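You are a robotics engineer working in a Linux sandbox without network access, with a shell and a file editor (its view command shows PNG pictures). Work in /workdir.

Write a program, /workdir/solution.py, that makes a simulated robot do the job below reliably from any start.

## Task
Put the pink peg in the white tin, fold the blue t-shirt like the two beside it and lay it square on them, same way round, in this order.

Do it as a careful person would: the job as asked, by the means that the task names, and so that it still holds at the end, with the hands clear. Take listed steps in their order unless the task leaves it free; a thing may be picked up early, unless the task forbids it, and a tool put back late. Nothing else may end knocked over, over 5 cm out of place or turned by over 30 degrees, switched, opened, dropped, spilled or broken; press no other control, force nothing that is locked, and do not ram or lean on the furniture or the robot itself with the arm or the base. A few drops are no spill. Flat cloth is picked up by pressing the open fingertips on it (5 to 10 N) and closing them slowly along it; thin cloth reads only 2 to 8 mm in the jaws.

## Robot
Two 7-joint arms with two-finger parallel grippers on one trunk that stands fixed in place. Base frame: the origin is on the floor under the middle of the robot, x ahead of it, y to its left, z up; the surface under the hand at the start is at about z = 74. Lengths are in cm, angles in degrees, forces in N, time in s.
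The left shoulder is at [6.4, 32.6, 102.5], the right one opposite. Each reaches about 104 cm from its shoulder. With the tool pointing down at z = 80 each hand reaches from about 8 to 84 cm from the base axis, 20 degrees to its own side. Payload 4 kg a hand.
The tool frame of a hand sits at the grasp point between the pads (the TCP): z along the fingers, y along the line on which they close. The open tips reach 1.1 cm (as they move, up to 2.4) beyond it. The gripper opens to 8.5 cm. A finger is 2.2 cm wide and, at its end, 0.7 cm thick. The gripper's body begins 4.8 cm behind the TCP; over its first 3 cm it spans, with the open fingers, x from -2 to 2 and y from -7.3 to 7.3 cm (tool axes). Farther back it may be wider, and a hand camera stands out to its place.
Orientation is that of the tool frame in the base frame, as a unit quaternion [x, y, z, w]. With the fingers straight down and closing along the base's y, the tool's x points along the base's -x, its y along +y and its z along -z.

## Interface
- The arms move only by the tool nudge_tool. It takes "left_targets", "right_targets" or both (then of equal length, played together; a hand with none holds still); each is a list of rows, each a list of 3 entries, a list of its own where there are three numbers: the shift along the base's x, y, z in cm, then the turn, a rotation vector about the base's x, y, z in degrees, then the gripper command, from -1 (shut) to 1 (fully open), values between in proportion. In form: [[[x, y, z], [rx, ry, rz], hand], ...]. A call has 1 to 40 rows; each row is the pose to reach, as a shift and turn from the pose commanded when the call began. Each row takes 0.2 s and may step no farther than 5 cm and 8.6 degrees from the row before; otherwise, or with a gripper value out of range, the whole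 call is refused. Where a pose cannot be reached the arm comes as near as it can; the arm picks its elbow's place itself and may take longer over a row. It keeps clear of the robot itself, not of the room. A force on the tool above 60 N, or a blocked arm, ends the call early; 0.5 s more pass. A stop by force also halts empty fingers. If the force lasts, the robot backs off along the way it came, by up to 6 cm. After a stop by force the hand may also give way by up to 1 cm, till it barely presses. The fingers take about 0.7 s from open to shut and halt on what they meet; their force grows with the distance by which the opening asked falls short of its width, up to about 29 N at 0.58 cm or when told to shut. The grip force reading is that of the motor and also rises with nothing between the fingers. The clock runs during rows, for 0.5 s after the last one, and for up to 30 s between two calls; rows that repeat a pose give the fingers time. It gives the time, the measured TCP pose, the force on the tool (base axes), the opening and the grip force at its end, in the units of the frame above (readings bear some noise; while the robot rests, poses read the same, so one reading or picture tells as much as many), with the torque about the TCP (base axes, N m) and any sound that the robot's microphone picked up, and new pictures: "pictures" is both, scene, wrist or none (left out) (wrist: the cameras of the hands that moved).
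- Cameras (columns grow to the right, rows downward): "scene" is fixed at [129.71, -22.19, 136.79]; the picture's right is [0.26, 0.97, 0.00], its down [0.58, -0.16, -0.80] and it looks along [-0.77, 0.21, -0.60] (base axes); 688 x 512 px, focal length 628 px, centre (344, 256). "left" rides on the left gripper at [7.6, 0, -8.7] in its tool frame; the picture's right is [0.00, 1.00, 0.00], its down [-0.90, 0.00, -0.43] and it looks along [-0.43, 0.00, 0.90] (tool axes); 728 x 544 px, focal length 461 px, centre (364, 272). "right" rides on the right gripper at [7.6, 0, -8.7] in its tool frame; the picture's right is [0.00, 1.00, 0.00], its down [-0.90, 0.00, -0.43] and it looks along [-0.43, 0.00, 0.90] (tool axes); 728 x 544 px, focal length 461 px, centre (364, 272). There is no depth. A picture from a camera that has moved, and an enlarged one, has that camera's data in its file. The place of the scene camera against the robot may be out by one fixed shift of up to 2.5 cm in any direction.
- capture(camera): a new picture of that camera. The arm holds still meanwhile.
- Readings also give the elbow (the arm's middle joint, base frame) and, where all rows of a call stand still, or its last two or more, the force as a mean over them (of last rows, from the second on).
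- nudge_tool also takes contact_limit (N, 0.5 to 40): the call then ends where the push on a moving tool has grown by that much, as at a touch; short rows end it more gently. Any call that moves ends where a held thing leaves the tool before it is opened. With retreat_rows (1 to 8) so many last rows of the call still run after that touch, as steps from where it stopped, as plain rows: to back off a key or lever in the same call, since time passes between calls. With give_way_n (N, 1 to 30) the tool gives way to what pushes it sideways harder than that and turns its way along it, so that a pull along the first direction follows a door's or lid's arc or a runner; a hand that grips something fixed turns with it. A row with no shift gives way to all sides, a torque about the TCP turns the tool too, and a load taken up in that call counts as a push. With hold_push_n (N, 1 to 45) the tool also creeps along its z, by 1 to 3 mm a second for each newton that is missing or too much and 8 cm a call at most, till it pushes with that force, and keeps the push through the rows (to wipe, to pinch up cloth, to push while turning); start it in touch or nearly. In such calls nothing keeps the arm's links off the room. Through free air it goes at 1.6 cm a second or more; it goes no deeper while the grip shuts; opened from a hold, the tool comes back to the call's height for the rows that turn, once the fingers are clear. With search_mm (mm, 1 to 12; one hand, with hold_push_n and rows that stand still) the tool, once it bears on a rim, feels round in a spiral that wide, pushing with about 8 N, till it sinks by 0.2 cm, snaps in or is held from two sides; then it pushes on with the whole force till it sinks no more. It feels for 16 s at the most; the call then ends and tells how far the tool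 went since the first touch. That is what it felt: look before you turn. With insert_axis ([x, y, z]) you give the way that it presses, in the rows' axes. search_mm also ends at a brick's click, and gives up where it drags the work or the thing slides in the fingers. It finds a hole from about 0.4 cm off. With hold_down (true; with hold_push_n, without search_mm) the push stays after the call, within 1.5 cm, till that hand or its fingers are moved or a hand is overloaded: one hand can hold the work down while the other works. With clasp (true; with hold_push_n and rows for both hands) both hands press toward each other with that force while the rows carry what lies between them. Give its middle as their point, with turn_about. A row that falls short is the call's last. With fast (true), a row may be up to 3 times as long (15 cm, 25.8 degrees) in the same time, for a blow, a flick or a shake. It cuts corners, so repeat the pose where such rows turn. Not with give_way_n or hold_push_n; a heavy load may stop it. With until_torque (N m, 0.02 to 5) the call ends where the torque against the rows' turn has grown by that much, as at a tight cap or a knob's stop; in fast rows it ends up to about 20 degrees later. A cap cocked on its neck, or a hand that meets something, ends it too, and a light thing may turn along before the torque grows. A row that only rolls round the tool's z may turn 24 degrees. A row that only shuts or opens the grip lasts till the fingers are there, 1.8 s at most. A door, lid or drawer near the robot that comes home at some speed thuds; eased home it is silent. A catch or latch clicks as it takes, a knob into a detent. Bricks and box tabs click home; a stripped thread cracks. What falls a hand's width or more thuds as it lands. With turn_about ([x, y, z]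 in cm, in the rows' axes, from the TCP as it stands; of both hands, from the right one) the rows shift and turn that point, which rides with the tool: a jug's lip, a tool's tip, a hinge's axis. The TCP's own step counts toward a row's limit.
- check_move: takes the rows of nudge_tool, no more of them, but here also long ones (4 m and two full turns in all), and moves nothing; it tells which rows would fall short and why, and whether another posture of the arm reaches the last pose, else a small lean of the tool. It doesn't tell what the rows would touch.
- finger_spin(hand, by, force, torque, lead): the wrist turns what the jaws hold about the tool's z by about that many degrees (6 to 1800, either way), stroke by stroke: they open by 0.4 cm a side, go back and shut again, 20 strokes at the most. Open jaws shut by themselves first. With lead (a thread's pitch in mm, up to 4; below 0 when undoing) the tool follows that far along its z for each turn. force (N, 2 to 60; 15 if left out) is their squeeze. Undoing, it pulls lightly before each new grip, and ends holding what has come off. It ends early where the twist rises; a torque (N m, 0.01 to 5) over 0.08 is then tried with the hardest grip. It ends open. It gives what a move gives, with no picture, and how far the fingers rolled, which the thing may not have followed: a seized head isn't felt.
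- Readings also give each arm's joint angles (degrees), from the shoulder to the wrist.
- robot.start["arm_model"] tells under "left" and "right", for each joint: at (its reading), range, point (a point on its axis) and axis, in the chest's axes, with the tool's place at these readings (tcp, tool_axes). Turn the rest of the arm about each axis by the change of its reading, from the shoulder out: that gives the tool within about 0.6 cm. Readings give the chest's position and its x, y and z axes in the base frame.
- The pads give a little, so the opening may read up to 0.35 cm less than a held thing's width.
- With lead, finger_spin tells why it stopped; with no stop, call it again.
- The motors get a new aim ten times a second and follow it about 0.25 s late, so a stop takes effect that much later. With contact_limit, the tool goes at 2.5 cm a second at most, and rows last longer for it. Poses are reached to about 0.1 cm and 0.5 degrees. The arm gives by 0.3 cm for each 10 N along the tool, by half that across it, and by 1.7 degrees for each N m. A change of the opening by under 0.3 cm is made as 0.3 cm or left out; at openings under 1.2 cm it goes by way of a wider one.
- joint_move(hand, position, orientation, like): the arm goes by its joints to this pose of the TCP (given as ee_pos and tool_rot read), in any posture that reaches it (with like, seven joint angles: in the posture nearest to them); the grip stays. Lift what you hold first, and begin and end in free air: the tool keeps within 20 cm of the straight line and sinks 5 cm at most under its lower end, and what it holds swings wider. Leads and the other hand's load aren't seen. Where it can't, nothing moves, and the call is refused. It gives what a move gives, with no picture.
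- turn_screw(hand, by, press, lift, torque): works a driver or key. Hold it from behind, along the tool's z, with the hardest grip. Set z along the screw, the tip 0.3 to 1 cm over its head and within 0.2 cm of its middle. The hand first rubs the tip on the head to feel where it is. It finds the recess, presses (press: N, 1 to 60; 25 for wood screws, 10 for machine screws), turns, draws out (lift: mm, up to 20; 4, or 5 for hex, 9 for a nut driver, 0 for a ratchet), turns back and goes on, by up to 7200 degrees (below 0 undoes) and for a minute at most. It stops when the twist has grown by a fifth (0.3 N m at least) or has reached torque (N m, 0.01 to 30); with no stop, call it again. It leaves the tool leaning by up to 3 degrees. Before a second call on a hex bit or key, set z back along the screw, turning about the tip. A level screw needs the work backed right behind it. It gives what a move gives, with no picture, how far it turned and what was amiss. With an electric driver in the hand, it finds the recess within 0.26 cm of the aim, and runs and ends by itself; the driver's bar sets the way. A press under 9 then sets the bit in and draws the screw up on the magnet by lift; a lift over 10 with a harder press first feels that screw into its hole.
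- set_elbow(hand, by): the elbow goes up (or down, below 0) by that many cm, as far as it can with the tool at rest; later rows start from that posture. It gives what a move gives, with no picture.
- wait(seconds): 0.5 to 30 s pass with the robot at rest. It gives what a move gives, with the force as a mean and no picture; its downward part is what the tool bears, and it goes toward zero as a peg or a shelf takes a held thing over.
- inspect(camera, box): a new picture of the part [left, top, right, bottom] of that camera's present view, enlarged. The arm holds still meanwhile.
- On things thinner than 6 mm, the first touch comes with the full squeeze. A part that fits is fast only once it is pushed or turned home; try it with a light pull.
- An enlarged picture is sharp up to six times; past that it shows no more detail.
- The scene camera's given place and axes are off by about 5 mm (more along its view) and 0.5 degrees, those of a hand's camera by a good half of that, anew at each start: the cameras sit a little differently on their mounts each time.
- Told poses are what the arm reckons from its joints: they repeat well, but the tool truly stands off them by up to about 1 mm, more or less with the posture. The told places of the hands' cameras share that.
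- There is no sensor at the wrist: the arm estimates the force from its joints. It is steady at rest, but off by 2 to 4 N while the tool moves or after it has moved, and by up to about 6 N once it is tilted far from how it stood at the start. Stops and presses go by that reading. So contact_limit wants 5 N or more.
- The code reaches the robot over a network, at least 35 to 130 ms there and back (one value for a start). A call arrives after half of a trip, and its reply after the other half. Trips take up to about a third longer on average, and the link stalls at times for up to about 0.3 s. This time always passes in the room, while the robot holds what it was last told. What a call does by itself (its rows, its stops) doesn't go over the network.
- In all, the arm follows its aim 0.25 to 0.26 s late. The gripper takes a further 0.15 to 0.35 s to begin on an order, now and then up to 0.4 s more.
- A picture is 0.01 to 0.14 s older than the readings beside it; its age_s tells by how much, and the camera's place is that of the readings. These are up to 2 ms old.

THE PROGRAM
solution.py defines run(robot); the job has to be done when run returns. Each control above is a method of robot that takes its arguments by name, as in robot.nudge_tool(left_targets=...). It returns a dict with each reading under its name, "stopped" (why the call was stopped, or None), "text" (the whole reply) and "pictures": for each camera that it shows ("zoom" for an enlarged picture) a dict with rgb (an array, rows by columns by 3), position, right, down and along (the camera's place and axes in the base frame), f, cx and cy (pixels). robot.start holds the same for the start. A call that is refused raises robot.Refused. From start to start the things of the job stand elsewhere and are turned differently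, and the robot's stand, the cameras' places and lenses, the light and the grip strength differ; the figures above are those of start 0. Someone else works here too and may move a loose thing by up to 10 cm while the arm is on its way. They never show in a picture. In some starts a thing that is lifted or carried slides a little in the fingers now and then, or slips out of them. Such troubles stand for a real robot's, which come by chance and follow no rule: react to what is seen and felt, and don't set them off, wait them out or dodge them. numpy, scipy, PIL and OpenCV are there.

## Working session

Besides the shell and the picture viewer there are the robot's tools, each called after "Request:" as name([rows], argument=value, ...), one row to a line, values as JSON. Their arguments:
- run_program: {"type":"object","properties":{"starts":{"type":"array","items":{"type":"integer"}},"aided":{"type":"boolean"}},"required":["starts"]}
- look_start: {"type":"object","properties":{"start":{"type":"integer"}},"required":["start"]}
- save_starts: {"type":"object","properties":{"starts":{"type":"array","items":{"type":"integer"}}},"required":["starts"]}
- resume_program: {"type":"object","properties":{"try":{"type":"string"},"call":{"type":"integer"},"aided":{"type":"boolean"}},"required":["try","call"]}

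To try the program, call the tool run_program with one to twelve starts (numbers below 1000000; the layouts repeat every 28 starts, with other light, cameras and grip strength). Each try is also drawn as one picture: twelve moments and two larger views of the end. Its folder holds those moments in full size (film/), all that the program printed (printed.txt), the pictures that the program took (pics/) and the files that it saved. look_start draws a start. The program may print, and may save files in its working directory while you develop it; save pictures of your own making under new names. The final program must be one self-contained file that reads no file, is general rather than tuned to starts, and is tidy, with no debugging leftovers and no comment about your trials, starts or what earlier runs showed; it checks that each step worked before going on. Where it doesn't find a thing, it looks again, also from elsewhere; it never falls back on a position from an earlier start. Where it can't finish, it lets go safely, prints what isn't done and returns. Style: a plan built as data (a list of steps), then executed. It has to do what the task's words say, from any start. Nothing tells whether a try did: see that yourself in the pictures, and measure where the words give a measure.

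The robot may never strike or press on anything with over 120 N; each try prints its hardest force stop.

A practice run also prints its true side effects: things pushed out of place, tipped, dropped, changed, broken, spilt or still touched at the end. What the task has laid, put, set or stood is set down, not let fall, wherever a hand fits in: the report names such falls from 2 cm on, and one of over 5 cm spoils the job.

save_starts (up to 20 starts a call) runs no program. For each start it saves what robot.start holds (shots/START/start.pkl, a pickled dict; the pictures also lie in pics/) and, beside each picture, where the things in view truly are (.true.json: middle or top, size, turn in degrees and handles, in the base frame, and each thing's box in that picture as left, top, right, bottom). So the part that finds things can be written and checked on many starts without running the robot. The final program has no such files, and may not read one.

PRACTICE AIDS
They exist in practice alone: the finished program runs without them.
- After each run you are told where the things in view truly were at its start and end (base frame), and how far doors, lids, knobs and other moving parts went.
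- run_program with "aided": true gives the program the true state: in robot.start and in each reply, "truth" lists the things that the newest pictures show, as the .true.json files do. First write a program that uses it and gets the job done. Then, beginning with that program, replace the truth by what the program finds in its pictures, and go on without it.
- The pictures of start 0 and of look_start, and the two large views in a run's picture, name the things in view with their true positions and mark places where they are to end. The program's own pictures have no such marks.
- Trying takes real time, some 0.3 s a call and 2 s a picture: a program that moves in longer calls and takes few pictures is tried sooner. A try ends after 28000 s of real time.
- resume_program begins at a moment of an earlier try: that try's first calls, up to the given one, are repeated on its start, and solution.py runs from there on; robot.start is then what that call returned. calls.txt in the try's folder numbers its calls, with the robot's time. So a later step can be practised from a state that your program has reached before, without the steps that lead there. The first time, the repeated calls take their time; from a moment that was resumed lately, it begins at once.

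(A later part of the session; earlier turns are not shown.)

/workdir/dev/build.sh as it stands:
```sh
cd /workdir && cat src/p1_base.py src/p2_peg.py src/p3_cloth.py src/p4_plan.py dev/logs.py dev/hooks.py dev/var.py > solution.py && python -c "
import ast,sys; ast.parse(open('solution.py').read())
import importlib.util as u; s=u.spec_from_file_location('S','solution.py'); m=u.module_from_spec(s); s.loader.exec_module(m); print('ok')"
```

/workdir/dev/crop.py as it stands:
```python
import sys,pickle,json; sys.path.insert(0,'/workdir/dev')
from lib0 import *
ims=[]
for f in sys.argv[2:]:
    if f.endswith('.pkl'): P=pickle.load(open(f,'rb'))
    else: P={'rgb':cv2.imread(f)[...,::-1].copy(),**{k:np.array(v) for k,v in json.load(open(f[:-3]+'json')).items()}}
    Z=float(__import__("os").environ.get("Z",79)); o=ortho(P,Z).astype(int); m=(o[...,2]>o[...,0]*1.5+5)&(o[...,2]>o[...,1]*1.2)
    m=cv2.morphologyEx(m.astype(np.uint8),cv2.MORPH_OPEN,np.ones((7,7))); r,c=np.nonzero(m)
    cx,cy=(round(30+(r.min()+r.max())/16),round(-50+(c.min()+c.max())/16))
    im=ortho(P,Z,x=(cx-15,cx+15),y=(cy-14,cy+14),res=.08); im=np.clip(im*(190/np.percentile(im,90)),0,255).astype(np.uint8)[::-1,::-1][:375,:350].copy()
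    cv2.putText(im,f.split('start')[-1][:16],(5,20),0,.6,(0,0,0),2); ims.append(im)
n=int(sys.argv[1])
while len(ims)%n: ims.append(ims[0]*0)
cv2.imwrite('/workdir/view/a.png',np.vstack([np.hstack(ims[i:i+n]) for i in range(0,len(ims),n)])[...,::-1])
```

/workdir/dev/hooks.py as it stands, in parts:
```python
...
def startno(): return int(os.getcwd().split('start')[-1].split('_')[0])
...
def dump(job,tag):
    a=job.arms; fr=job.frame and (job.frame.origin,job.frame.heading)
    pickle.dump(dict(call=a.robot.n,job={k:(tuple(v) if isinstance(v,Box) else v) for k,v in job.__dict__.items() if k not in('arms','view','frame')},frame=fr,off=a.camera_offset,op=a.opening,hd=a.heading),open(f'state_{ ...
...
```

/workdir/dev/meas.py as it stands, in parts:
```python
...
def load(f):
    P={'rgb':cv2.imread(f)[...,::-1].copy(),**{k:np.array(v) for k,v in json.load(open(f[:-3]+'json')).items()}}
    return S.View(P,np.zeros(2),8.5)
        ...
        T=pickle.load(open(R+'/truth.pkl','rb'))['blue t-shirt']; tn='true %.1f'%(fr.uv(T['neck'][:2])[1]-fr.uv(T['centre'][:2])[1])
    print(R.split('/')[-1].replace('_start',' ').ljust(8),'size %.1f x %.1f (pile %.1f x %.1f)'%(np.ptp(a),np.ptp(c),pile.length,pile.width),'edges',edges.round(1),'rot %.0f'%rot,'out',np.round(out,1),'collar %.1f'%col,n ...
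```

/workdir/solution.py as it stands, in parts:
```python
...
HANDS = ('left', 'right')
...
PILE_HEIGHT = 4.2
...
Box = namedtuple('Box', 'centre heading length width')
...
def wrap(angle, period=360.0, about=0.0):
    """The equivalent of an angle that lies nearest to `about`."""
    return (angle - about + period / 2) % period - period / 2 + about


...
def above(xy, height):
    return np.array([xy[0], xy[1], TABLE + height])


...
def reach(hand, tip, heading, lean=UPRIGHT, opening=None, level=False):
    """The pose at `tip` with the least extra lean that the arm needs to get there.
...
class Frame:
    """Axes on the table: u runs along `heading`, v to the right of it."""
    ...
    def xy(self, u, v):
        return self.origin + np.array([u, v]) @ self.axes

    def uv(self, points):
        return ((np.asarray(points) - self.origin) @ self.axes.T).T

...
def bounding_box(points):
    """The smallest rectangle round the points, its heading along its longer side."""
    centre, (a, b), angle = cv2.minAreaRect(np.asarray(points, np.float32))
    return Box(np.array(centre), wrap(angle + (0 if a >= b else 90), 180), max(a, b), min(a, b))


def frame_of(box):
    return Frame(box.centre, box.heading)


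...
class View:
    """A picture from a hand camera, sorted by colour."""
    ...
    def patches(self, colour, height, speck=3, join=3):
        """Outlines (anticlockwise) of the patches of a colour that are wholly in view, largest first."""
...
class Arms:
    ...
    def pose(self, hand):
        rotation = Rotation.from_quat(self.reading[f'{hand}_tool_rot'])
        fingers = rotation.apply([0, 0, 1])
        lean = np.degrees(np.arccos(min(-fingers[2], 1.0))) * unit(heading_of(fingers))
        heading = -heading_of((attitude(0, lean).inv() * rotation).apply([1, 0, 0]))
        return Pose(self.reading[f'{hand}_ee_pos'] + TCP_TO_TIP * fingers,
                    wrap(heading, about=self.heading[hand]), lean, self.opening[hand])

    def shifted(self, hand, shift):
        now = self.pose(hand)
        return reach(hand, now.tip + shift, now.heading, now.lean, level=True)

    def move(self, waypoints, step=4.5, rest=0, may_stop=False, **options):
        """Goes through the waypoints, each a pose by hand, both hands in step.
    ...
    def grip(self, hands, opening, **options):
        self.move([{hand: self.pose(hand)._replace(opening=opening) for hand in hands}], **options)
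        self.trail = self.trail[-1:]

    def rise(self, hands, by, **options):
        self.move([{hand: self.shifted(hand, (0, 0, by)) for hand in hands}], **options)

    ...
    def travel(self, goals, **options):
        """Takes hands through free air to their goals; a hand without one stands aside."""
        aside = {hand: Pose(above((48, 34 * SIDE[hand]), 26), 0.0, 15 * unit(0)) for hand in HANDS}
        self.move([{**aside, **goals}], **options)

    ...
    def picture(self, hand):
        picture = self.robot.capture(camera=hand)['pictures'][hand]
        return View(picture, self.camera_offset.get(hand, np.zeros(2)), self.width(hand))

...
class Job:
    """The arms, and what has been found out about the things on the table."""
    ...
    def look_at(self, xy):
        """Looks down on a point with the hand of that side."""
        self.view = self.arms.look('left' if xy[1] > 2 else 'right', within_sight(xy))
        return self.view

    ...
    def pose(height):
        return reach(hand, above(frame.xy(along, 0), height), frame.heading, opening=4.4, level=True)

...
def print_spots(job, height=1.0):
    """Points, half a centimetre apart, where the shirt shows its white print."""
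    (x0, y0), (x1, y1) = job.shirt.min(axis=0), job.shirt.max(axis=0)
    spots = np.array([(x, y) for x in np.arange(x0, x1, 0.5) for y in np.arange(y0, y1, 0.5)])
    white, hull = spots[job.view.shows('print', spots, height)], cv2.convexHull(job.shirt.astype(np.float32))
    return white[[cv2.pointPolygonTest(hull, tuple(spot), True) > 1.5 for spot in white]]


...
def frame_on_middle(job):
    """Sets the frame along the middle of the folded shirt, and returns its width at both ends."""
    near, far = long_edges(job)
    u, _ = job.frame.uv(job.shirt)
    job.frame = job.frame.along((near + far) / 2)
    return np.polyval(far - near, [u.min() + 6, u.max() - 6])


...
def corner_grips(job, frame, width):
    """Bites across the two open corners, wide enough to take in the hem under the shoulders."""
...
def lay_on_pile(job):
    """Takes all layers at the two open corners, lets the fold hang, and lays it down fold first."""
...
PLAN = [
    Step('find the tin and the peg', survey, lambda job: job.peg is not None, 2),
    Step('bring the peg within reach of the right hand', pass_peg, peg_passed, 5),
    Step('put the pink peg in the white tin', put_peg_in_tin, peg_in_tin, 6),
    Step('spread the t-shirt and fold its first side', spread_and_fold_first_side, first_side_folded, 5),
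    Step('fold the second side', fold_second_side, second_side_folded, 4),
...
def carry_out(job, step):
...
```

View /workdir/view/a.png

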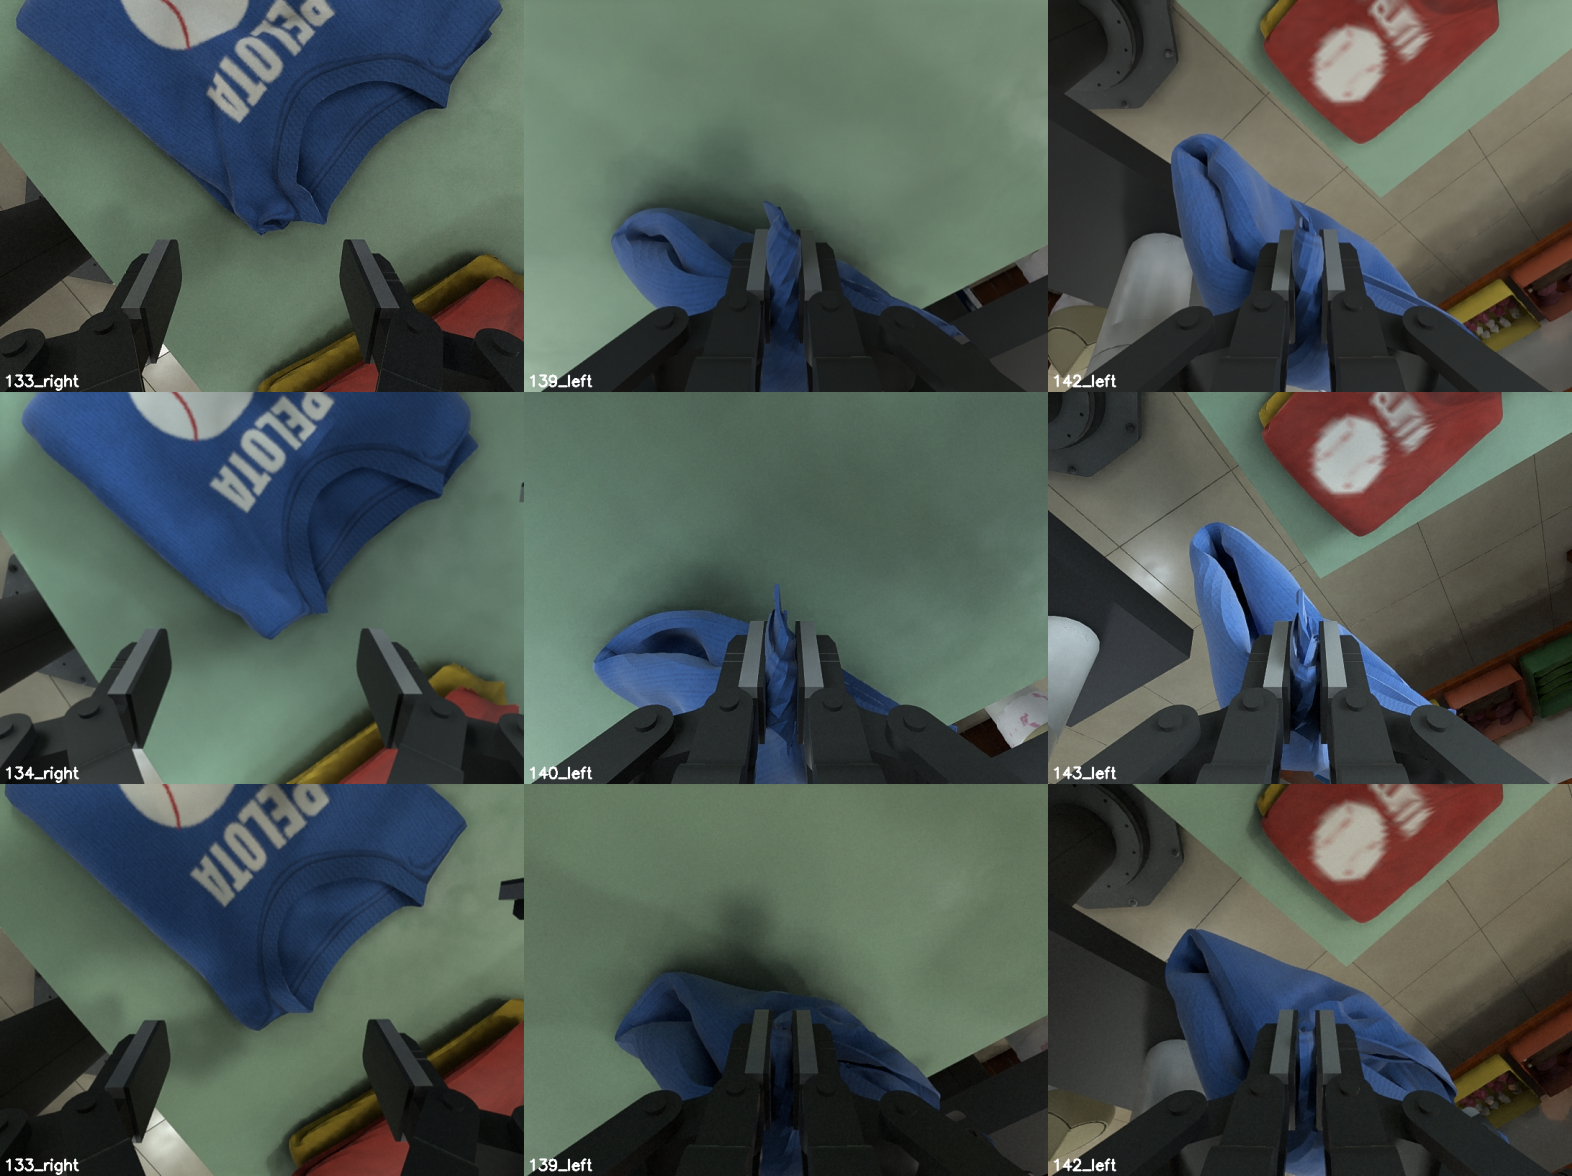

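```bash
cd /workdir && cat dev/res.sh dev/r1.py; tail -40 runs/037_start301/solution.py; sed -n 1,12p runs/041_start350/calls.txt; ls runs/041_start350
```

```text
#!/bin/sh
# res.sh state.pkl first_step last_step "dict(...)"
cd /workdir; sh dev/build.sh; cat >> solution.py <<F
def run(robot):
    globals().update($4); log('VAR',$4); job=load(robot,'/workdir/runs/$1')
    for step in PLAN[$2:$3+1]:
        if not carry_out(job,step._replace(tries=${5:-1})): break
F
VAR={}
def views(job,tag):
    a=job.arms; c=job.pile.centre
    TAG[0]='k'+tag
    d=a.robot.r.inspect(camera='scene',box=scene_box(a,c)); pickle.dump(d['pictures']['zoom'],open(f'z{tag}_scene.pkl','wb'))
    lies_on_pile(job)
def scene_box(a,c):
    P=a.robot.r.capture(camera='scene')['pictures']['scene']
    d=np.r_[c,79]-P['position']; z=d@P['along']; u,v=P['cx']+P['f']*(d@P['right'])/z,P['cy']+P['f']*(d@P['down'])/z
    return [int(u-90),int(v-70),int(u+90),int(v+80)]
def pats(a,pts,base,h,w=3.0,up=5.5):
    W=[]
    for xy in pts:
        W+=[{'right':Pose(above(xy,base+z),0.,UPRIGHT,w)} for z in(up,h+1,h,h,up)]
    a.travel(W[0]); a.move(W,step=3)
def run(robot):
    job=Job(Spy(robot)); a=job.arms
    job.pile=Box(np.array([46.65,-27.7]),0.,21.7,17.8)
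    pile=Frame(job.pile.centre,0)
    pats(a,[pile.xy(u,v) for u in(-1,-5,-8.5,2,5,8) for v in(0,-6,6)],4.2,1.3)
    views(job,'a')
    pats(a,[pile.xy(u,v) for u in(0,-3,-7,3.5,6.5) for v in(-3,3)],4.2,1.0)
    views(job,'b')
    for v in(0,-5.5,5.5):
      for e in(12,-13):
        W=[{'right':Pose(above(pile.xy(u,v),4.2+z),0.,UPRIGHT,2.5)} for u,z in((0,6),(0,2.0),(e,1.6),(e,6))]
        a.travel(W[0]); a.move(W,step=2)
    views(job,'c')
def run(robot):
    s=robot.start
    for h in('left','right'): print(h,s[h+'_ee_pos'],s[h+'_gripper_width'],s[h+'_grip_force'])
    print(s['stopped'],s['text'][:300])
    for c in('left','right','scene'): robot.capture(camera=c)
1 9.5 s joint_move
2 18.1 s joint_move
3 19.7 s nudge_tool
4 19.8 s capture
5 22.1 s nudge_tool
6 22.2 s capture
7 24.9 s nudge_tool
8 25.0 s capture
9 27.6 s nudge_tool
10 27.7 s capture
11 30.4 s nudge_tool
12 30.5 s capture
calls.txt
film
film.png
pics
printed.txt
solution.py
```

```bash
cd /workdir && cat > dev/fake.py <<'E'
# rebuilds the job's state after each step of an unaided run from its recorded pictures
import sys,glob,json,pickle,cv2,numpy as np,importlib.util as iu
from scipy.spatial.transform import Rotation as Rot
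for R in sys.argv[1:]:
    sp=iu.spec_from_file_location('S',R+'/solution.py'); S=iu.module_from_spec(sp); sp.loader.exec_module(S)
    caps=[int(l.split()[0]) for l in open(R+'/calls.txt') if 'capture' in l]; fs=sorted(glob.glob(R+'/pics/*.png'))[-len(caps):]
    class F:
        class Refused(Exception): pass
        k=0; shut=1.5
        def __init__(s):
            s.start=s.L={'stopped':None}
            for h,y in(('left',30),('right',-30)): s.L.update({h+'_ee_pos':np.array([50,y,102.]),h+'_tool_rot':[0,1,0,0],h+'_gripper_width':8.5})
        def joint_move(s,hand,position,orientation,like): s.L={**s.L,hand+'_ee_pos':np.array(position,float),hand+'_tool_rot':orientation}; return s.L
        def nudge_tool(s,**k):
            s.L=dict(s.L)
            for h in S.HANDS:
                if h+'_targets' in k:
                    d,r,g=k[h+'_targets'][-1]; s.L[h+'_ee_pos']=s.L[h+'_ee_pos']+d; s.L[h+'_tool_rot']=(Rot.from_rotvec(r,degrees=True)*Rot.from_quat(s.L[h+'_tool_rot'])).as_quat()
                    s.L[h+'_gripper_width']=max((g+1)*4.25,s.shut)
            return s.L
        def capture(s,camera):
            f=fs[s.k]; s.k+=1; assert camera in f.split('/')[-1],(f,camera)
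            return {'pictures':{camera:{'rgb':cv2.imread(f)[...,::-1].copy(),**{k:np.array(v) for k,v in json.load(open(f[:-3]+'json')).items()}}}}
    r=F(); job=S.Job(r); a=job.arms
    try:
      for i,st in enumerate(S.PLAN[:6]):
        assert S.carry_out(job,st)
        if i>=3:
            pickle.dump(dict(call=caps[r.k-1],job={k:(tuple(v) if isinstance(v,S.Box) else v) for k,v in job.__dict__.items() if k not in('arms','view','frame')},frame=(job.frame.origin,job.frame.heading),off=a.camera_offset,op=a.opening,hd=a.heading),open(f'{R}/state_k{i-2}.pkl','wb')); print(f'k{i-2}={caps[r.k-1]}',end=' ')
      w=S.frame_on_middle(job)[0]; fr=S.Frame(job.frame.xy(job.frame.uv(job.shirt)[0].max()-job.hem_to_fold,0),job.frame.heading)
      print(R[-3:],'width %.1f hem %.1f len %.1f'%(w,job.hem_width,job.hem_to_fold),{h:(fr.uv(g.xy).round(1).tolist(),round(float(g.opening),1)) for h,g in S.corner_grips(job,fr,w).items()})
    except AssertionError as e: print(R,'diverged',e)
E
python dev/fake.py runs/041_start*
```

```text
k1=72 k2=87 k3=102 340 width 18.4 hem 17.9 len 19.5 {'left': ([1.6, 7.3], 6.3), 'right': ([1.6, -6.7], 8.0)}
k1=72 k2=87 k3=102 341 width 18.3 hem 18.0 len 19.8 {'left': ([1.6, 6.8], 7.3), 'right': ([1.6, -7.1], 6.6)}
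k1=72 k2=87 k3=102 342 width 17.7 hem 18.0 len 19.7 {'left': ([1.0, 7.0], 6.0), 'right': ([1.0, -6.3], 8.0)}
k1=72 k2=87 k3=102 343 width 17.4 hem 17.7 len 19.8 {'left': ([1.3, 6.4], 7.6), 'right': ([1.3, -6.6], 6.7)}
k1=72 k2=87 k3=102 344 width 17.6 hem 17.9 len 20.0 {'left': ([1.1, 6.4], 7.5), 'right': ([1.1, -6.3], 8.0)}
k1=70 k2=85 k3=100 345 width 17.7 hem 18.3 len 19.8 {'left': ([1.2, 6.3], 8.0), 'right': ([1.2, -6.8], 6.6)}
k1=70 k2=85 k3=100 346 width 19.5 hem 18.9 len 20.1 {'left': ([1.6, 7.2], 8.0), 'right': ([1.6, -7.4], 7.4)}
k1=70 k2=85 k3=100 347 width 18.2 hem 17.4 len 19.6 {'left': ([1.8, 6.8], 7.1), 'right': ([1.8, -6.6], 8.0)}
k1=70 k2=85 k3=100 348 width 17.9 hem 18.2 len 20.4 {'left': ([1.2, 6.8], 6.9), 'right': ([1.2, -6.6], 7.5)}
runs/041_start349 diverged ('runs/041_start349/pics/031_left.png', 'right')
k1=70 k2=85 k3=100 350 width 19.1 hem 18.6 len 19.9 {'left': ([1.8, 7.1], 7.7), 'right': ([1.8, -7.6], 6.3)}
k1=72 k2=87 k3=102 351 width 18.0 hem 18.8 len 20.1 {'left': ([1.1, 6.8], 7.1), 'right': ([1.1, -6.5], 8.0)}
```

```bash
cd /workdir && cat > dev/zoom.py <<'E'
ZN=[0]
def zoom(job,tag,c=None,z=80,half=17):
    r=job.arms.robot.r; c=job.pile.centre if c is None else c
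    if not ZN[0]: ZN.append(r.capture(camera='scene')['pictures']['scene'])
    ZN[0]+=1; P=ZN[1]; d=np.r_[c,z]-P['position']; k=P['f']/(d@P['along']); u,v=P['cx']+k*(d@P['right']),P['cy']+k*(d@P['down'])
    im=r.inspect(camera='scene',box=[int(u-k*half),int(v-k*half*.8),int(u+k*half),int(v+k*half*.8)])['pictures']['zoom']['rgb']
    cv2.imwrite(f'z{ZN[0]:02d}_{tag}.png',im[...,::-1])
def top(job,tag):
    TAG[0]='k'+tag; job.look_at(job.pile.centre)
E
sh dev/build.sh; cat dev/zoom.py >> solution.py; cat >> solution.py <<'E'
_rel=release; _pat=pat; _carry=carry
def carry(job,w,**k):
    _carry(job,w,**k); zoom(job,'carry',(job.arms.pose('left').tip[:2]+job.arms.pose('right').tip[:2])/2,job.arms.pose('left').tip[2]-5 if job.arms.pose('left').tip[2]>85 else 80)
def release(job,opening,strokes):
    arms=job.arms; TAG[0]='r'; arms.picture('right'); arms.grip(HANDS,opening); zoom(job,'open'); arms.picture('right')
    arms.move([{hand: arms.shifted(hand, strokes[hand] + (0, 0, height)) for hand in HANDS} for height in (0, 2.5)],step=1.5)
    arms.rise(HANDS,7); zoom(job,'up'); arms.picture('right')
def pat(job,p): top(job,'a'); _pat(job,p); top(job,'b'); zoom(job,'end')
def run(robot):
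    job=load(robot,'/workdir/runs/041_start350/state_k3.pkl'); lay_on_pile(job)
E
```

```text
ok
```

Request:
resume_program(try="runs/041_start350", call=100)

```text
start 350: the program ran to its end; ended at 268 s after 37 calls; force stops 0; side effects: none; picture: runs/042_start350/film.png
truly, at the start (base frame, cm): pink peg middle [45.7, 21.8, 74.7], turned 33.0 degrees; pelota tin top [72.2, -34.5, 74.4], turned -90.0 degrees; blue t-shirt middle [64.6, 3.7, 75.0], its own corners (two of the hem, then the upper outer ends) [[56.2, 15.9, 74.2], [48.2, -5.3, 74.2], [73.0, -18.1, 74.3], [62.9, 21.9, 74.1]], the middle of its top edge [80.9, 7.2, 74.2], 58% lying open; folded red t-shirt middle [48.9, -30.5, 77.1], turned -89.0 degrees; folded yellow t-shirt middle [49.9, -30.1, 75.0], turned -91.0 degrees; wing nut middle [54.5, 46.3, 75.2], turned -90.0 degrees; wing nut middle [49.0, 46.3, 75.2], turned -90.0 degrees; wing nut middle [43.5, 46.3, 75.2], turned -90.0 degrees; buffer middle [37.9, 46.7, 74.6], turned -90.0 degrees; white tin middle [72.2, -34.5, 75.5], turned -90.0 degrees; drum head middle [52.5, 60.0, 75.1], turned -90.0 degrees; buffer middle [27.5, 46.7, 74.6], turned -90.0 degrees; bearing ring middle [32.5, 59.0, 75.0], turned -90.0 degrees
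truly, at the end (base frame, cm): pink peg middle [71.9, -34.5, 75.1], turned 90.0 degrees; pelota tin top [72.2, -34.5, 74.4], turned -90.0 degrees; blue t-shirt middle [48.0, -30.7, 79.4], its own corners (two of the hem, then the upper outer ends) [[57.5, -23.6, 79.1], [55.0, -31.9, 78.6], [51.1, -25.8, 81.0], [50.9, -33.1, 78.7]], the middle of its top edge [57.8, -30.5, 78.3], 26% lying open; wing nut middle [49.0, 46.3, 75.2], turned -90.0 degrees; wing nut middle [43.5, 46.3, 75.2], turned -90.0 degrees; wing nut middle [54.5, 46.3, 75.2], turned -90.0 degrees; buffer middle [37.9, 46.7, 74.6], turned -90.0 degrees; buffer middle [32.7, 46.7, 74.6], turned -90.0 degrees; buffer middle [27.5, 46.7, 74.6], turned -90.0 degrees; drum head middle [52.5, 60.0, 75.1], turned -90.0 degrees; bearing ring middle [32.5, 59.0, 75.0], turned -90.0 degrees; folded red t-shirt middle [48.9, -30.5, 77.1], turned -89.0 degrees; folded yellow t-shirt middle [49.9, -30.1, 75.0], turned -91.0 degrees
```

```bash
cd /workdir; ls runs/042_start350/ | tr '\n' ' '; grep -E "^1(09|1[0-3]) " runs/042_start350/log.txt | cut -c1-200; cat > dev/zm.py <<'E'
import sys,glob,pickle,cv2,numpy as np
# zm.py cols width files : montage of png / pkl pictures, all scaled to one width
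n,w=int(sys.argv[1]),int(sys.argv[2]); ims=[]
for f in sys.argv[3:]:
    im=pickle.load(open(f,'rb'))['rgb'][...,::-1] if f.endswith('pkl') else cv2.imread(f)
    im=cv2.resize(np.clip(im*(200/np.percentile(im,92)),0,255).astype(np.uint8),(w,int(w*.78)),interpolation=cv2.INTER_AREA); cv2.putText(im,f.split('runs/')[-1].replace('start','')[:26],(4,16),0,.5,(0,0,255),1); ims.append(im)
while len(ims)%n: ims.append(ims[0]*0)
cv2.imwrite('/workdir/view/a.png',np.vstack([np.hstack(ims[i:i+n]) for i in range(0,len(ims),n)]))
E
python dev/zm.py 3 500 runs/042_start350/z0*.png runs/042_start350/*_r_right.pkl
```

```text
102__right.pkl 106__left.pkl 107__right.pkl 112__left.pkl 114__left.pkl 116_r_right.pkl 118_r_right.pkl 121_r_right.pkl 123_ka_right.pkl 130_kb_right.pkl calls.txt film film.png log.txt pics printed.txt solution.py z01_carry.png z02_carry.png z03_carry.png z04_open.png z05_up.png z06_end.png 109 mv t=215.3 |l [62.0,-7.2,75.8] Fz=7.1 w=7.84 j=[20,67,-40,60,46,56,-28] |r [47.3,-10.1,76.3] Fz=4.4 w=6.24 j=[0,47,-36,113,54,21,-16]  
110 mv t=218.2 |l [61.5,-7.4,76.8] Fz=7.6 w=0.96 j=[20,66,-40,60,45,57,-27] |r [47.8,-10.0,76.8] Fz=6.5 w=0.67 j=[0,46,-36,113,54,22,-16]  
111 mv t=220.3 |l [60.3,0.4,84.5] Fz=-0.3 w=0.91 j=[16,71,-46,34,32,94,-7] |r [45.4,-3.0,84.8] Fz=-0.3 w=0.67 j=[13,36,-37,109,47,33,-23]  
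112 shot 112__left.pkl
113 mv t=227.0 |l [36.5,-23.9,105.3] Fz=-1.1 w=0.88 j=[45,42,-34,52,17,77,-117] |r [36.6,-39.1,105.0] Fz=-0.1 w=0.64 j=[-74,48,-104,97,31,93,106]  
```

View /workdir/view/a.png

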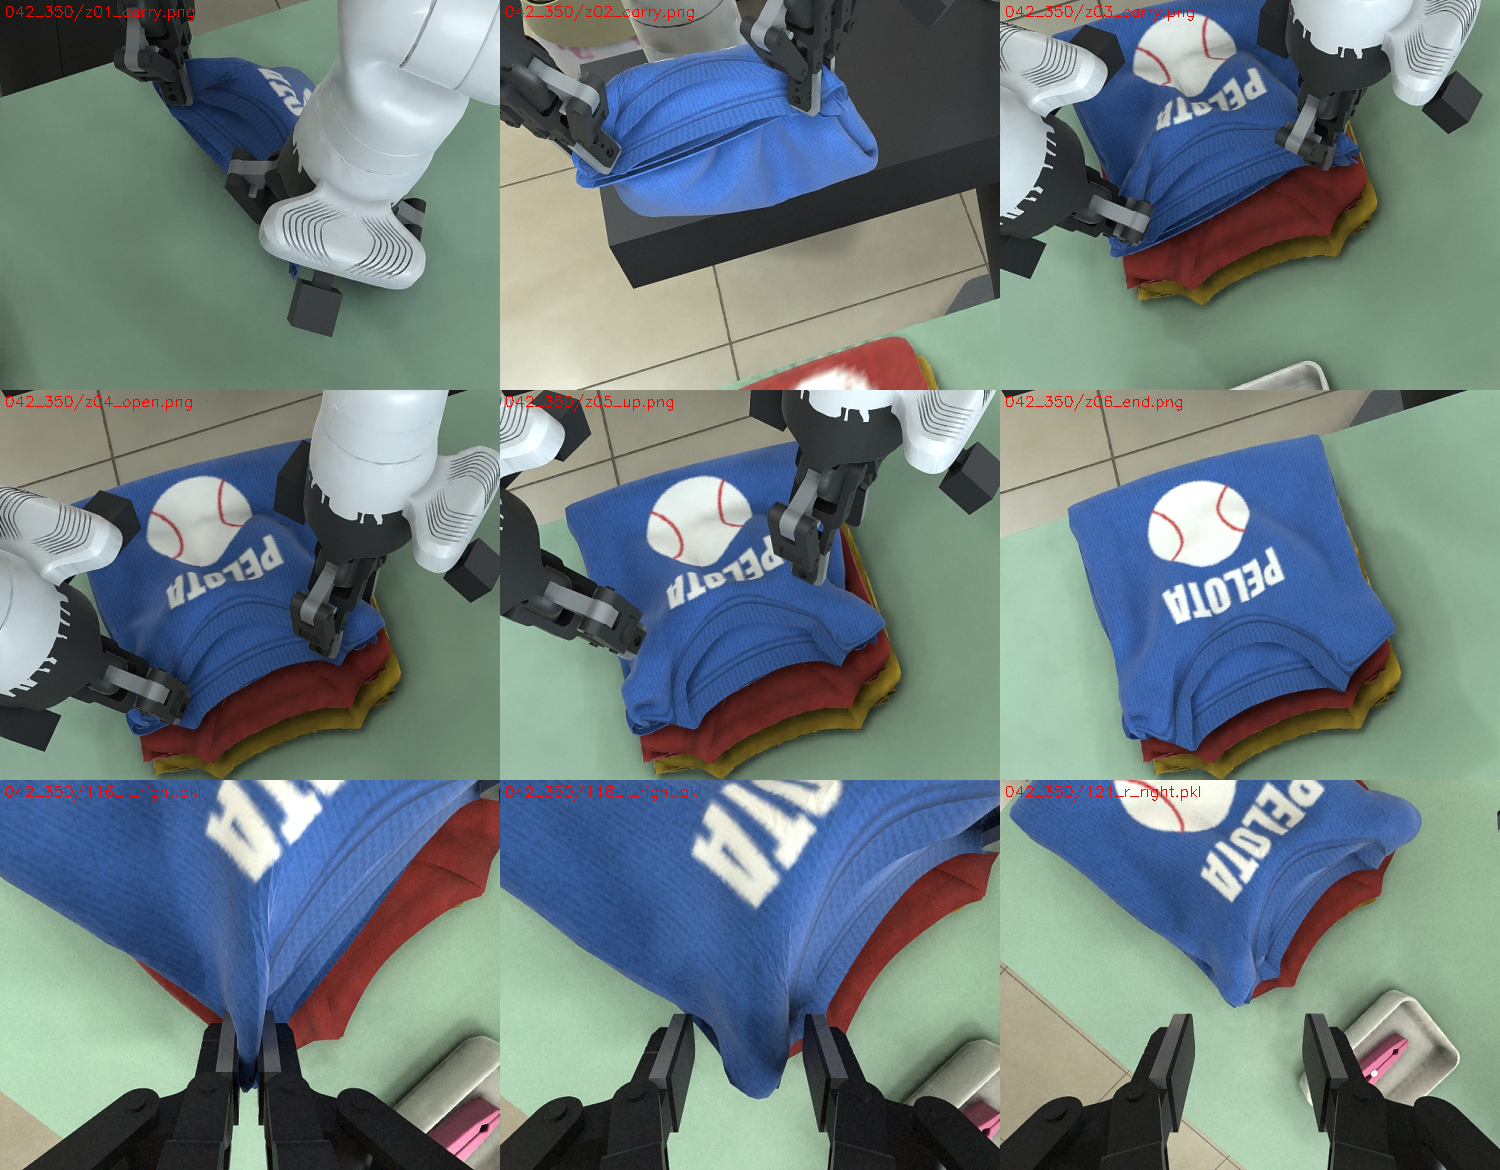

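```bash
cd /workdir && cat > dev/smo.py <<'E'
def P_(job,place,height,opening,turn=0):
    tip = above(frame_of(job.pile).xy(*place), PILE_HEIGHT + height)
    return {'right': reach('right', tip, job.pile.heading+turn, opening=opening, level=True)}
def old(job): pat(job, [(along, aside) for along in (-8, -4, 0, 4, 7.5) for aside in (-4.3, 4.3)])
def diag(job,h=1.3,w=1.0,a=(-2,0.5),b=(10,8.5)):
    for s in(1,-1):
        p,q=np.array([a[0],s*a[1]]),np.array([b[0],s*b[1]]); t=-s*35
        job.arms.travel(P_(job,p,8,w,t))
        job.arms.move([P_(job,p,3,w,t),P_(job,p,h,w,t),P_(job,q,h,w,t),P_(job,q,6,w,t)],step=1.5)
def spread(job,h=1.1,alongs=(-1,2.5,6)):
    W=[]
    for al in alongs:
        for s in(1,-1):
            W+=[P_(job,(al,s*v),z,w) for v,z,w in((3.5,5.5,4.5),(3.5,2.2,4.5),(3.5,h,4.5),(3.5,h,4.5),(4.2,h,6),(5,h,7.5),(5,h,7.5),(5,h,7.5),(5,5.5,7.5))]
    job.arms.travel(W[0]); job.arms.move(W,step=3); job.arms.rise(['right'],5)
def outward(job,h=1.2,alongs=(-2,1,4,7)):
    for s in(1,-1):
        W=[]
        for al in alongs:
            W+=[P_(job,(al,s*v),z,1.5,-90 if 0 else 0) for v,z in((1.5,5.5),(1.5,h+1),(1.5,h),(9.5,h),(9.5,5.5))]
        job.arms.travel(W[0]); job.arms.move(W,step=2.5)
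    job.arms.rise(['right'],5)
def runno(): return int(os.getcwd().split('/')[-1].split('_')[0])
def run(robot):
    job=load(robot,f'/workdir/runs/041_start{startno()}/state_k3.pkl'); job.arms.opening=dict.fromkeys(HANDS,4.5); job.arms.heading={'left':-135,'right':135}
    for h in HANDS: job.arms.heading[h]=wrap(job.arms.pose(h).heading)
    for n,f in enumerate(SEQ[runno()]):
        f(job); top(job,'abcdef'[n])
E
sh dev/build.sh; cat dev/zoom.py dev/smo.py >> solution.py; cat >> solution.py <<'E'
SEQ={43:[lambda j:None,old,spread],44:[diag,old],45:[spread,old],46:[outward,old]}
E
```

```text
ok
```

Request:
resume_program(try="runs/041_start350", call=118)

```text
start 350: the program ran to its end; ended at 292 s after 15 calls; force stops 0; side effects: none; picture: runs/043_start350/film.png
truly, at the start (base frame, cm): pink peg middle [45.7, 21.8, 74.7], turned 33.0 degrees; pelota tin top [72.2, -34.5, 74.4], turned -90.0 degrees; blue t-shirt middle [64.6, 3.7, 75.0], its own corners (two of the hem, then the upper outer ends) [[56.2, 15.9, 74.2], [48.2, -5.3, 74.2], [73.0, -18.1, 74.3], [62.9, 21.9, 74.1]], the middle of its top edge [80.9, 7.2, 74.2], 58% lying open; folded red t-shirt middle [48.9, -30.5, 77.1], turned -89.0 degrees; folded yellow t-shirt middle [49.9, -30.1, 75.0], turned -91.0 degrees; wing nut middle [54.5, 46.3, 75.2], turned -90.0 degrees; wing nut middle [49.0, 46.3, 75.2], turned -90.0 degrees; wing nut middle [43.5, 46.3, 75.2], turned -90.0 degrees; buffer middle [37.9, 46.7, 74.6], turned -90.0 degrees; white tin middle [72.2, -34.5, 75.5], turned -90.0 degrees; drum head middle [52.5, 60.0, 75.1], turned -90.0 degrees; buffer middle [27.5, 46.7, 74.6], turned -90.0 degrees; bearing ring middle [32.5, 59.0, 75.0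], turned -90.0 degrees
truly, at the end (base frame, cm): pink peg middle [71.9, -34.5, 75.1], turned 90.0 degrees; pelota tin top [72.2, -34.5, 74.4], turned -90.0 degrees; blue t-shirt middle [48.3, -30.8, 79.3], its own corners (two of the hem, then the upper outer ends) [[57.7, -22.6, 78.9], [56.0, -33.3, 79.0], [52.1, -26.7, 80.1], [50.9, -32.2, 78.9]], the middle of its top edge [58.8, -31.3, 78.3], 29% lying open; wing nut middle [49.0, 46.3, 75.2], turned -90.0 degrees; wing nut middle [43.5, 46.3, 75.2], turned -90.0 degrees; wing nut middle [54.5, 46.3, 75.2], turned -90.0 degrees; buffer middle [37.9, 46.7, 74.6], turned -90.0 degrees; buffer middle [32.7, 46.7, 74.6], turned -90.0 degrees; buffer middle [27.5, 46.7, 74.6], turned -90.0 degrees; drum head middle [52.5, 60.0, 75.1], turned -90.0 degrees; bearing ring middle [32.5, 59.0, 75.0], turned -90.0 degrees; folded red t-shirt middle [48.9, -30.5, 77.1], turned -89.0 degrees; folded yellow t-shirt middle [49.9, -30.1, 75.0], turned -91.0 degrees
```

Request:
resume_program(try="runs/041_start350", call=118)

```text
start 350: the program ran to its end; ended at 285 s after 13 calls; force stops 0; side effects: none; picture: runs/044_start350/film.png
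truly, at the start (base frame, cm): pink peg middle [45.7, 21.8, 74.7], turned 33.0 degrees; pelota tin top [72.2, -34.5, 74.4], turned -90.0 degrees; blue t-shirt middle [64.6, 3.7, 75.0], its own corners (two of the hem, then the upper outer ends) [[56.2, 15.9, 74.2], [48.2, -5.3, 74.2], [73.0, -18.1, 74.3], [62.9, 21.9, 74.1]], the middle of its top edge [80.9, 7.2, 74.2], 58% lying open; folded red t-shirt middle [48.9, -30.5, 77.1], turned -89.0 degrees; folded yellow t-shirt middle [49.9, -30.1, 75.0], turned -91.0 degrees; wing nut middle [54.5, 46.3, 75.2], turned -90.0 degrees; wing nut middle [49.0, 46.3, 75.2], turned -90.0 degrees; wing nut middle [43.5, 46.3, 75.2], turned -90.0 degrees; buffer middle [37.9, 46.7, 74.6], turned -90.0 degrees; white tin middle [72.2, -34.5, 75.5], turned -90.0 degrees; drum head middle [52.5, 60.0, 75.1], turned -90.0 degrees; buffer middle [27.5, 46.7, 74.6], turned -90.0 degrees; bearing ring middle [32.5, 59.0, 75.0], turned -90.0 degrees
truly, at the end (base frame, cm): pink peg middle [71.9, -34.5, 75.1], turned 90.0 degrees; pelota tin top [72.2, -34.5, 74.4], turned -90.0 degrees; blue t-shirt middle [58.9, -31.3, 78.4], its own corners (two of the hem, then the upper outer ends) [[63.1, -27.1, 74.2], [63.1, -35.1, 76.7], [65.3, -30.1, 77.2], [59.8, -31.9, 78.7]], the middle of its top edge [64.3, -36.5, 74.2], 24% lying open; wing nut middle [49.0, 46.3, 75.2], turned -90.0 degrees; wing nut middle [43.5, 46.3, 75.2], turned -90.0 degrees; wing nut middle [54.5, 46.3, 75.2], turned -90.0 degrees; buffer middle [37.9, 46.7, 74.6], turned -90.0 degrees; buffer middle [32.7, 46.7, 74.6], turned -90.0 degrees; buffer middle [27.5, 46.7, 74.6], turned -90.0 degrees; drum head middle [52.5, 60.0, 75.1], turned -90.0 degrees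; bearing ring middle [32.5, 59.0, 75.0], turned -90.0 degrees; folded red t-shirt middle [48.9, -30.5, 77.1], turned -89.0 degrees; folded yellow t-shirt middle [49.9, -30.1, 75.0], turned -91.0 degrees
```

Request:
resume_program(try="runs/041_start350", call=118)

```text
start 350: the program ran to its end; ended at 289 s after 13 calls; force stops 0; side effects: none; picture: runs/045_start350/film.png
truly, at the start (base frame, cm): pink peg middle [45.7, 21.8, 74.7], turned 33.0 degrees; pelota tin top [72.2, -34.5, 74.4], turned -90.0 degrees; blue t-shirt middle [64.6, 3.7, 75.0], its own corners (two of the hem, then the upper outer ends) [[56.2, 15.9, 74.2], [48.2, -5.3, 74.2], [73.0, -18.1, 74.3], [62.9, 21.9, 74.1]], the middle of its top edge [80.9, 7.2, 74.2], 58% lying open; folded red t-shirt middle [48.9, -30.5, 77.1], turned -89.0 degrees; folded yellow t-shirt middle [49.9, -30.1, 75.0], turned -91.0 degrees; wing nut middle [54.5, 46.3, 75.2], turned -90.0 degrees; wing nut middle [49.0, 46.3, 75.2], turned -90.0 degrees; wing nut middle [43.5, 46.3, 75.2], turned -90.0 degrees; buffer middle [37.9, 46.7, 74.6], turned -90.0 degrees; white tin middle [72.2, -34.5, 75.5], turned -90.0 degrees; drum head middle [52.5, 60.0, 75.1], turned -90.0 degrees; buffer middle [27.5, 46.7, 74.6], turned -90.0 degrees; bearing ring middle [32.5, 59.0, 75.0], turned -90.0 degrees
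truly, at the end (base frame, cm): pink peg middle [71.9, -34.5, 75.1], turned 90.0 degrees; pelota tin top [72.2, -34.5, 74.4], turned -90.0 degrees; blue t-shirt middle [48.3, -30.6, 79.2], its own corners (two of the hem, then the upper outer ends) [[58.0, -22.6, 79.0], [55.7, -32.5, 78.9], [52.1, -26.3, 79.8], [51.0, -32.2, 78.6]], the middle of its top edge [58.9, -31.5, 78.3], 29% lying open; wing nut middle [49.0, 46.3, 75.2], turned -90.0 degrees; wing nut middle [43.5, 46.3, 75.2], turned -90.0 degrees; wing nut middle [54.5, 46.3, 75.2], turned -90.0 degrees; buffer middle [37.9, 46.7, 74.6], turned -90.0 degrees; buffer middle [32.7, 46.7, 74.6], turned -90.0 degrees; buffer middle [27.5, 46.7, 74.6], turned -90.0 degrees; drum head middle [52.5, 60.0, 75.1], turned -90.0 degrees; bearing ring middle [32.5, 59.0, 75.0], turned -90.0 degrees; folded red t-shirt middle [48.9, -30.5, 77.1], turned -89.0 degrees; folded yellow t-shirt middle [49.9, -30.1, 75.0], turned -91.0 degrees
```

Request:
resume_program(try="runs/041_start350", call=118)

```text
start 350: the program ran to its end; ended at 296 s after 16 calls; force stops 0; side effects: none; picture: runs/046_start350/film.png
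truly, at the start (base frame, cm): pink peg middle [45.7, 21.8, 74.7], turned 33.0 degrees; pelota tin top [72.2, -34.5, 74.4], turned -90.0 degrees; blue t-shirt middle [64.6, 3.7, 75.0], its own corners (two of the hem, then the upper outer ends) [[56.2, 15.9, 74.2], [48.2, -5.3, 74.2], [73.0, -18.1, 74.3], [62.9, 21.9, 74.1]], the middle of its top edge [80.9, 7.2, 74.2], 58% lying open; folded red t-shirt middle [48.9, -30.5, 77.1], turned -89.0 degrees; folded yellow t-shirt middle [49.9, -30.1, 75.0], turned -91.0 degrees; wing nut middle [54.5, 46.3, 75.2], turned -90.0 degrees; wing nut middle [49.0, 46.3, 75.2], turned -90.0 degrees; wing nut middle [43.5, 46.3, 75.2], turned -90.0 degrees; buffer middle [37.9, 46.7, 74.6], turned -90.0 degrees; white tin middle [72.2, -34.5, 75.5], turned -90.0 degrees; drum head middle [52.5, 60.0, 75.1], turned -90.0 degrees; buffer middle [27.5, 46.7, 74.6], turned -90.0 degrees; bearing ring middle [32.5, 59.0, 75.0], turned -90.0 degrees
truly, at the end (base frame, cm): pink peg middle [71.9, -34.5, 75.1], turned 90.0 degrees; pelota tin top [72.2, -34.5, 74.4], turned -90.0 degrees; blue t-shirt middle [49.7, -35.8, 78.4], its own corners (two of the hem, then the upper outer ends) [[57.6, -19.1, 75.8], [55.4, -42.6, 77.1], [54.3, -36.3, 79.1], [53.0, -35.0, 79.6]], the middle of its top edge [57.1, -45.5, 75.9], 30% lying open; wing nut middle [49.0, 46.3, 75.2], turned -90.0 degrees; wing nut middle [43.5, 46.3, 75.2], turned -90.0 degrees; wing nut middle [54.5, 46.3, 75.2], turned -90.0 degrees; buffer middle [37.9, 46.7, 74.6], turned -90.0 degrees; buffer middle [32.7, 46.7, 74.6], turned -90.0 degrees; buffer middle [27.5, 46.7, 74.6], turned -90.0 degrees; drum head middle [52.5, 60.0, 75.1], turned -90.0 degrees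; bearing ring middle [32.5, 59.0, 75.0], turned -90.0 degrees; folded red t-shirt middle [48.9, -30.5, 77.1], turned -89.0 degrees; folded yellow t-shirt middle [49.9, -30.1, 75.0], turned -91.0 degrees
```

```bash
cd /workdir; python dev/crop.py 5 runs/04[3-6]_*/*_k[a-f]_*.pkl; ls runs/04[3-6]_*/*_k[a-f]_*.pkl; grep -h "truth" runs/04[3-6]_*/log.txt | cut -c1-140
```

```text
runs/043_start350/102_ka_right.pkl
runs/043_start350/109_kb_right.pkl
runs/043_start350/115_kc_right.pkl
runs/044_start350/106_ka_right.pkl
runs/044_start350/113_kb_right.pkl
runs/045_start350/106_ka_right.pkl
runs/045_start350/113_kb_right.pkl
runs/046_start350/109_ka_right.pkl
runs/046_start350/116_kb_right.pkl
```

View /workdir/view/a.png

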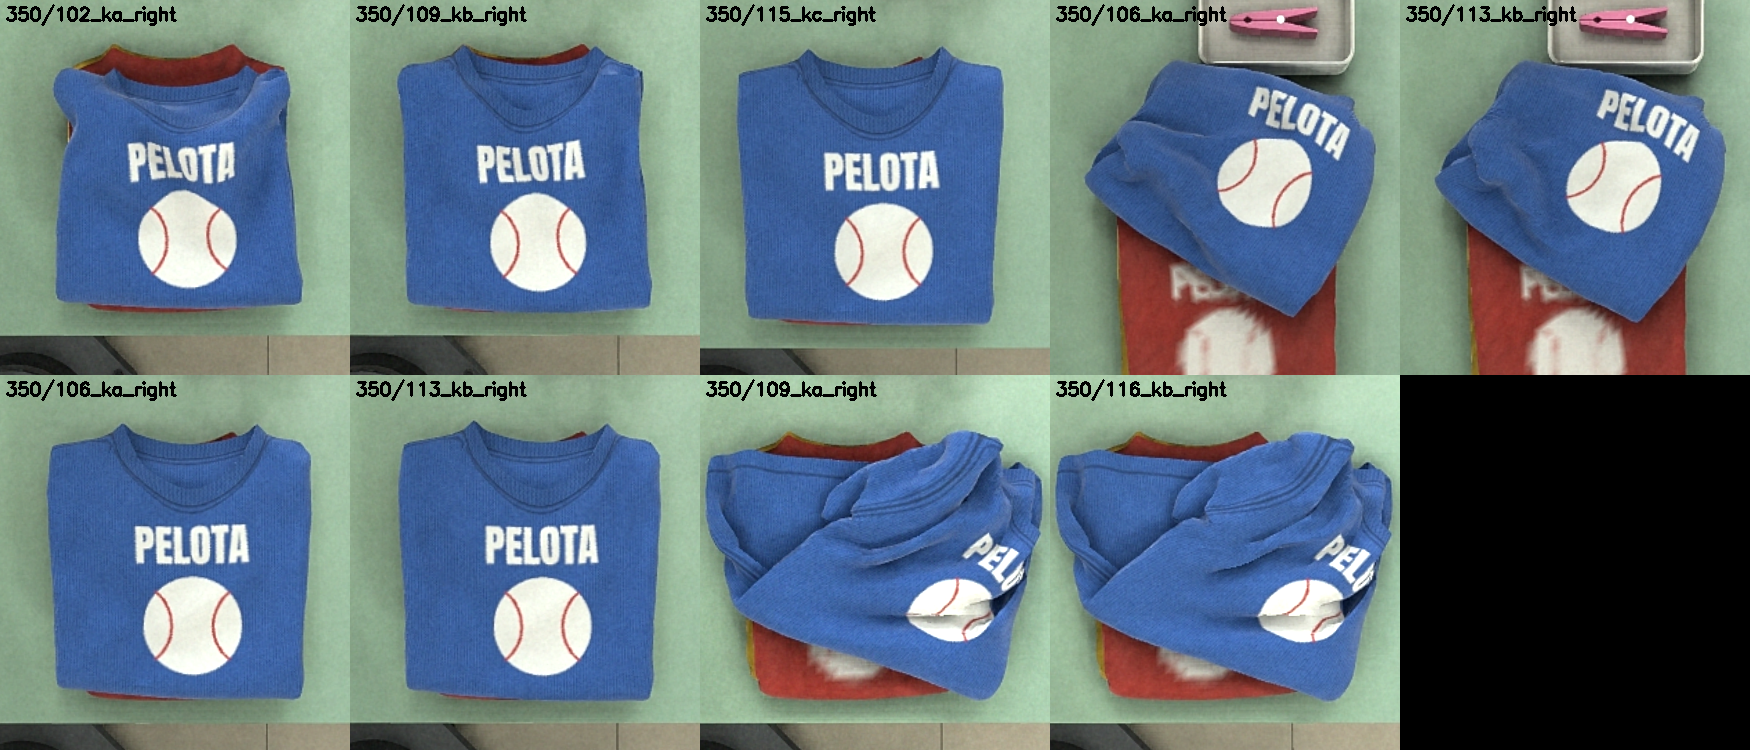

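```bash
cd /workdir && cat >> dev/smo.py <<'E'
def gentle(plan,h=1.2,inner=2.0,w0=4.0):
    def f(job):
        W=[]
        for al,d in plan:
            for s in(-1,1):
                W+=[P_(job,(al,s*(inner+(w0+e)/2)),z,w0+e) for z,e in((5.5,0),(2.2,0),(h,0),(h,0),(h,d),(h,d),(h,d),(h,d),(5.5,d))]
        job.arms.travel(P_(job,(plan[0][0],-4),10,w0)); job.arms.move(W,step=3); job.arms.rise(['right'],5)
    return f
E
cat > dev/wm.py <<'E'
import sys,glob,pickle,numpy as np
sys.path.insert(0,'/workdir'); import cand2 as S
class J: pass
for f in sys.argv[1:]:
    R=f.rsplit('/',1)[0]; st=glob.glob(R+'/state_k3.pkl') or [f"/workdir/runs/041_start{R.split('start')[1]}/state_k3.pkl"]
    j=J(); j.pile=S.Box(*pickle.load(open(st[0],'rb'))['job']['pile']); j.view=S.View(pickle.load(open(f,'rb')),np.zeros(2),8.5); j.shirt=j.view.patches('blue',S.PILE_HEIGHT+1.0,join=5)[0]
    u,v=S.frame_of(j.pile).uv(j.shirt); b=S.bounding_box(j.shirt); a,c=S.Frame(b.centre,S.wrap(b.heading,90,j.pile.heading)).uv(j.shirt)
    print(f.split('runs/')[1].replace('_start',' ').replace('_right.pkl',''),'size %.1f x %.1f'%(np.ptp(a),np.ptp(c)),'w',[round(float(np.ptp(c[abs(a-x)<.7])),1) for x in(-8,0,7)],'edges',(np.array([-u.min(),u.max(),-v.min(),v.max()])-np.repeat([j.pile.length,j.pile.width],2)/2).round(1),len(S.print_spots(j,5.7)))
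E
sh dev/build.sh; cat dev/zoom.py dev/smo.py >> solution.py; cat >> solution.py <<'E'
SEQ={47:[gentle([(-8,0),(-4,0),(0,1.5),(4,1.5),(7.5,1.5)])],48:[gentle([(-1,1.5),(3,1.5),(6.5,1.5)]),gentle([(-4,0),(-8,0)])],49:[gentle([(-8,0),(-4,0),(0,2),(4,2),(7.5,0)],h=1.3,inner=1.2,w0=4.5)]}
E
```

```text
ok
```

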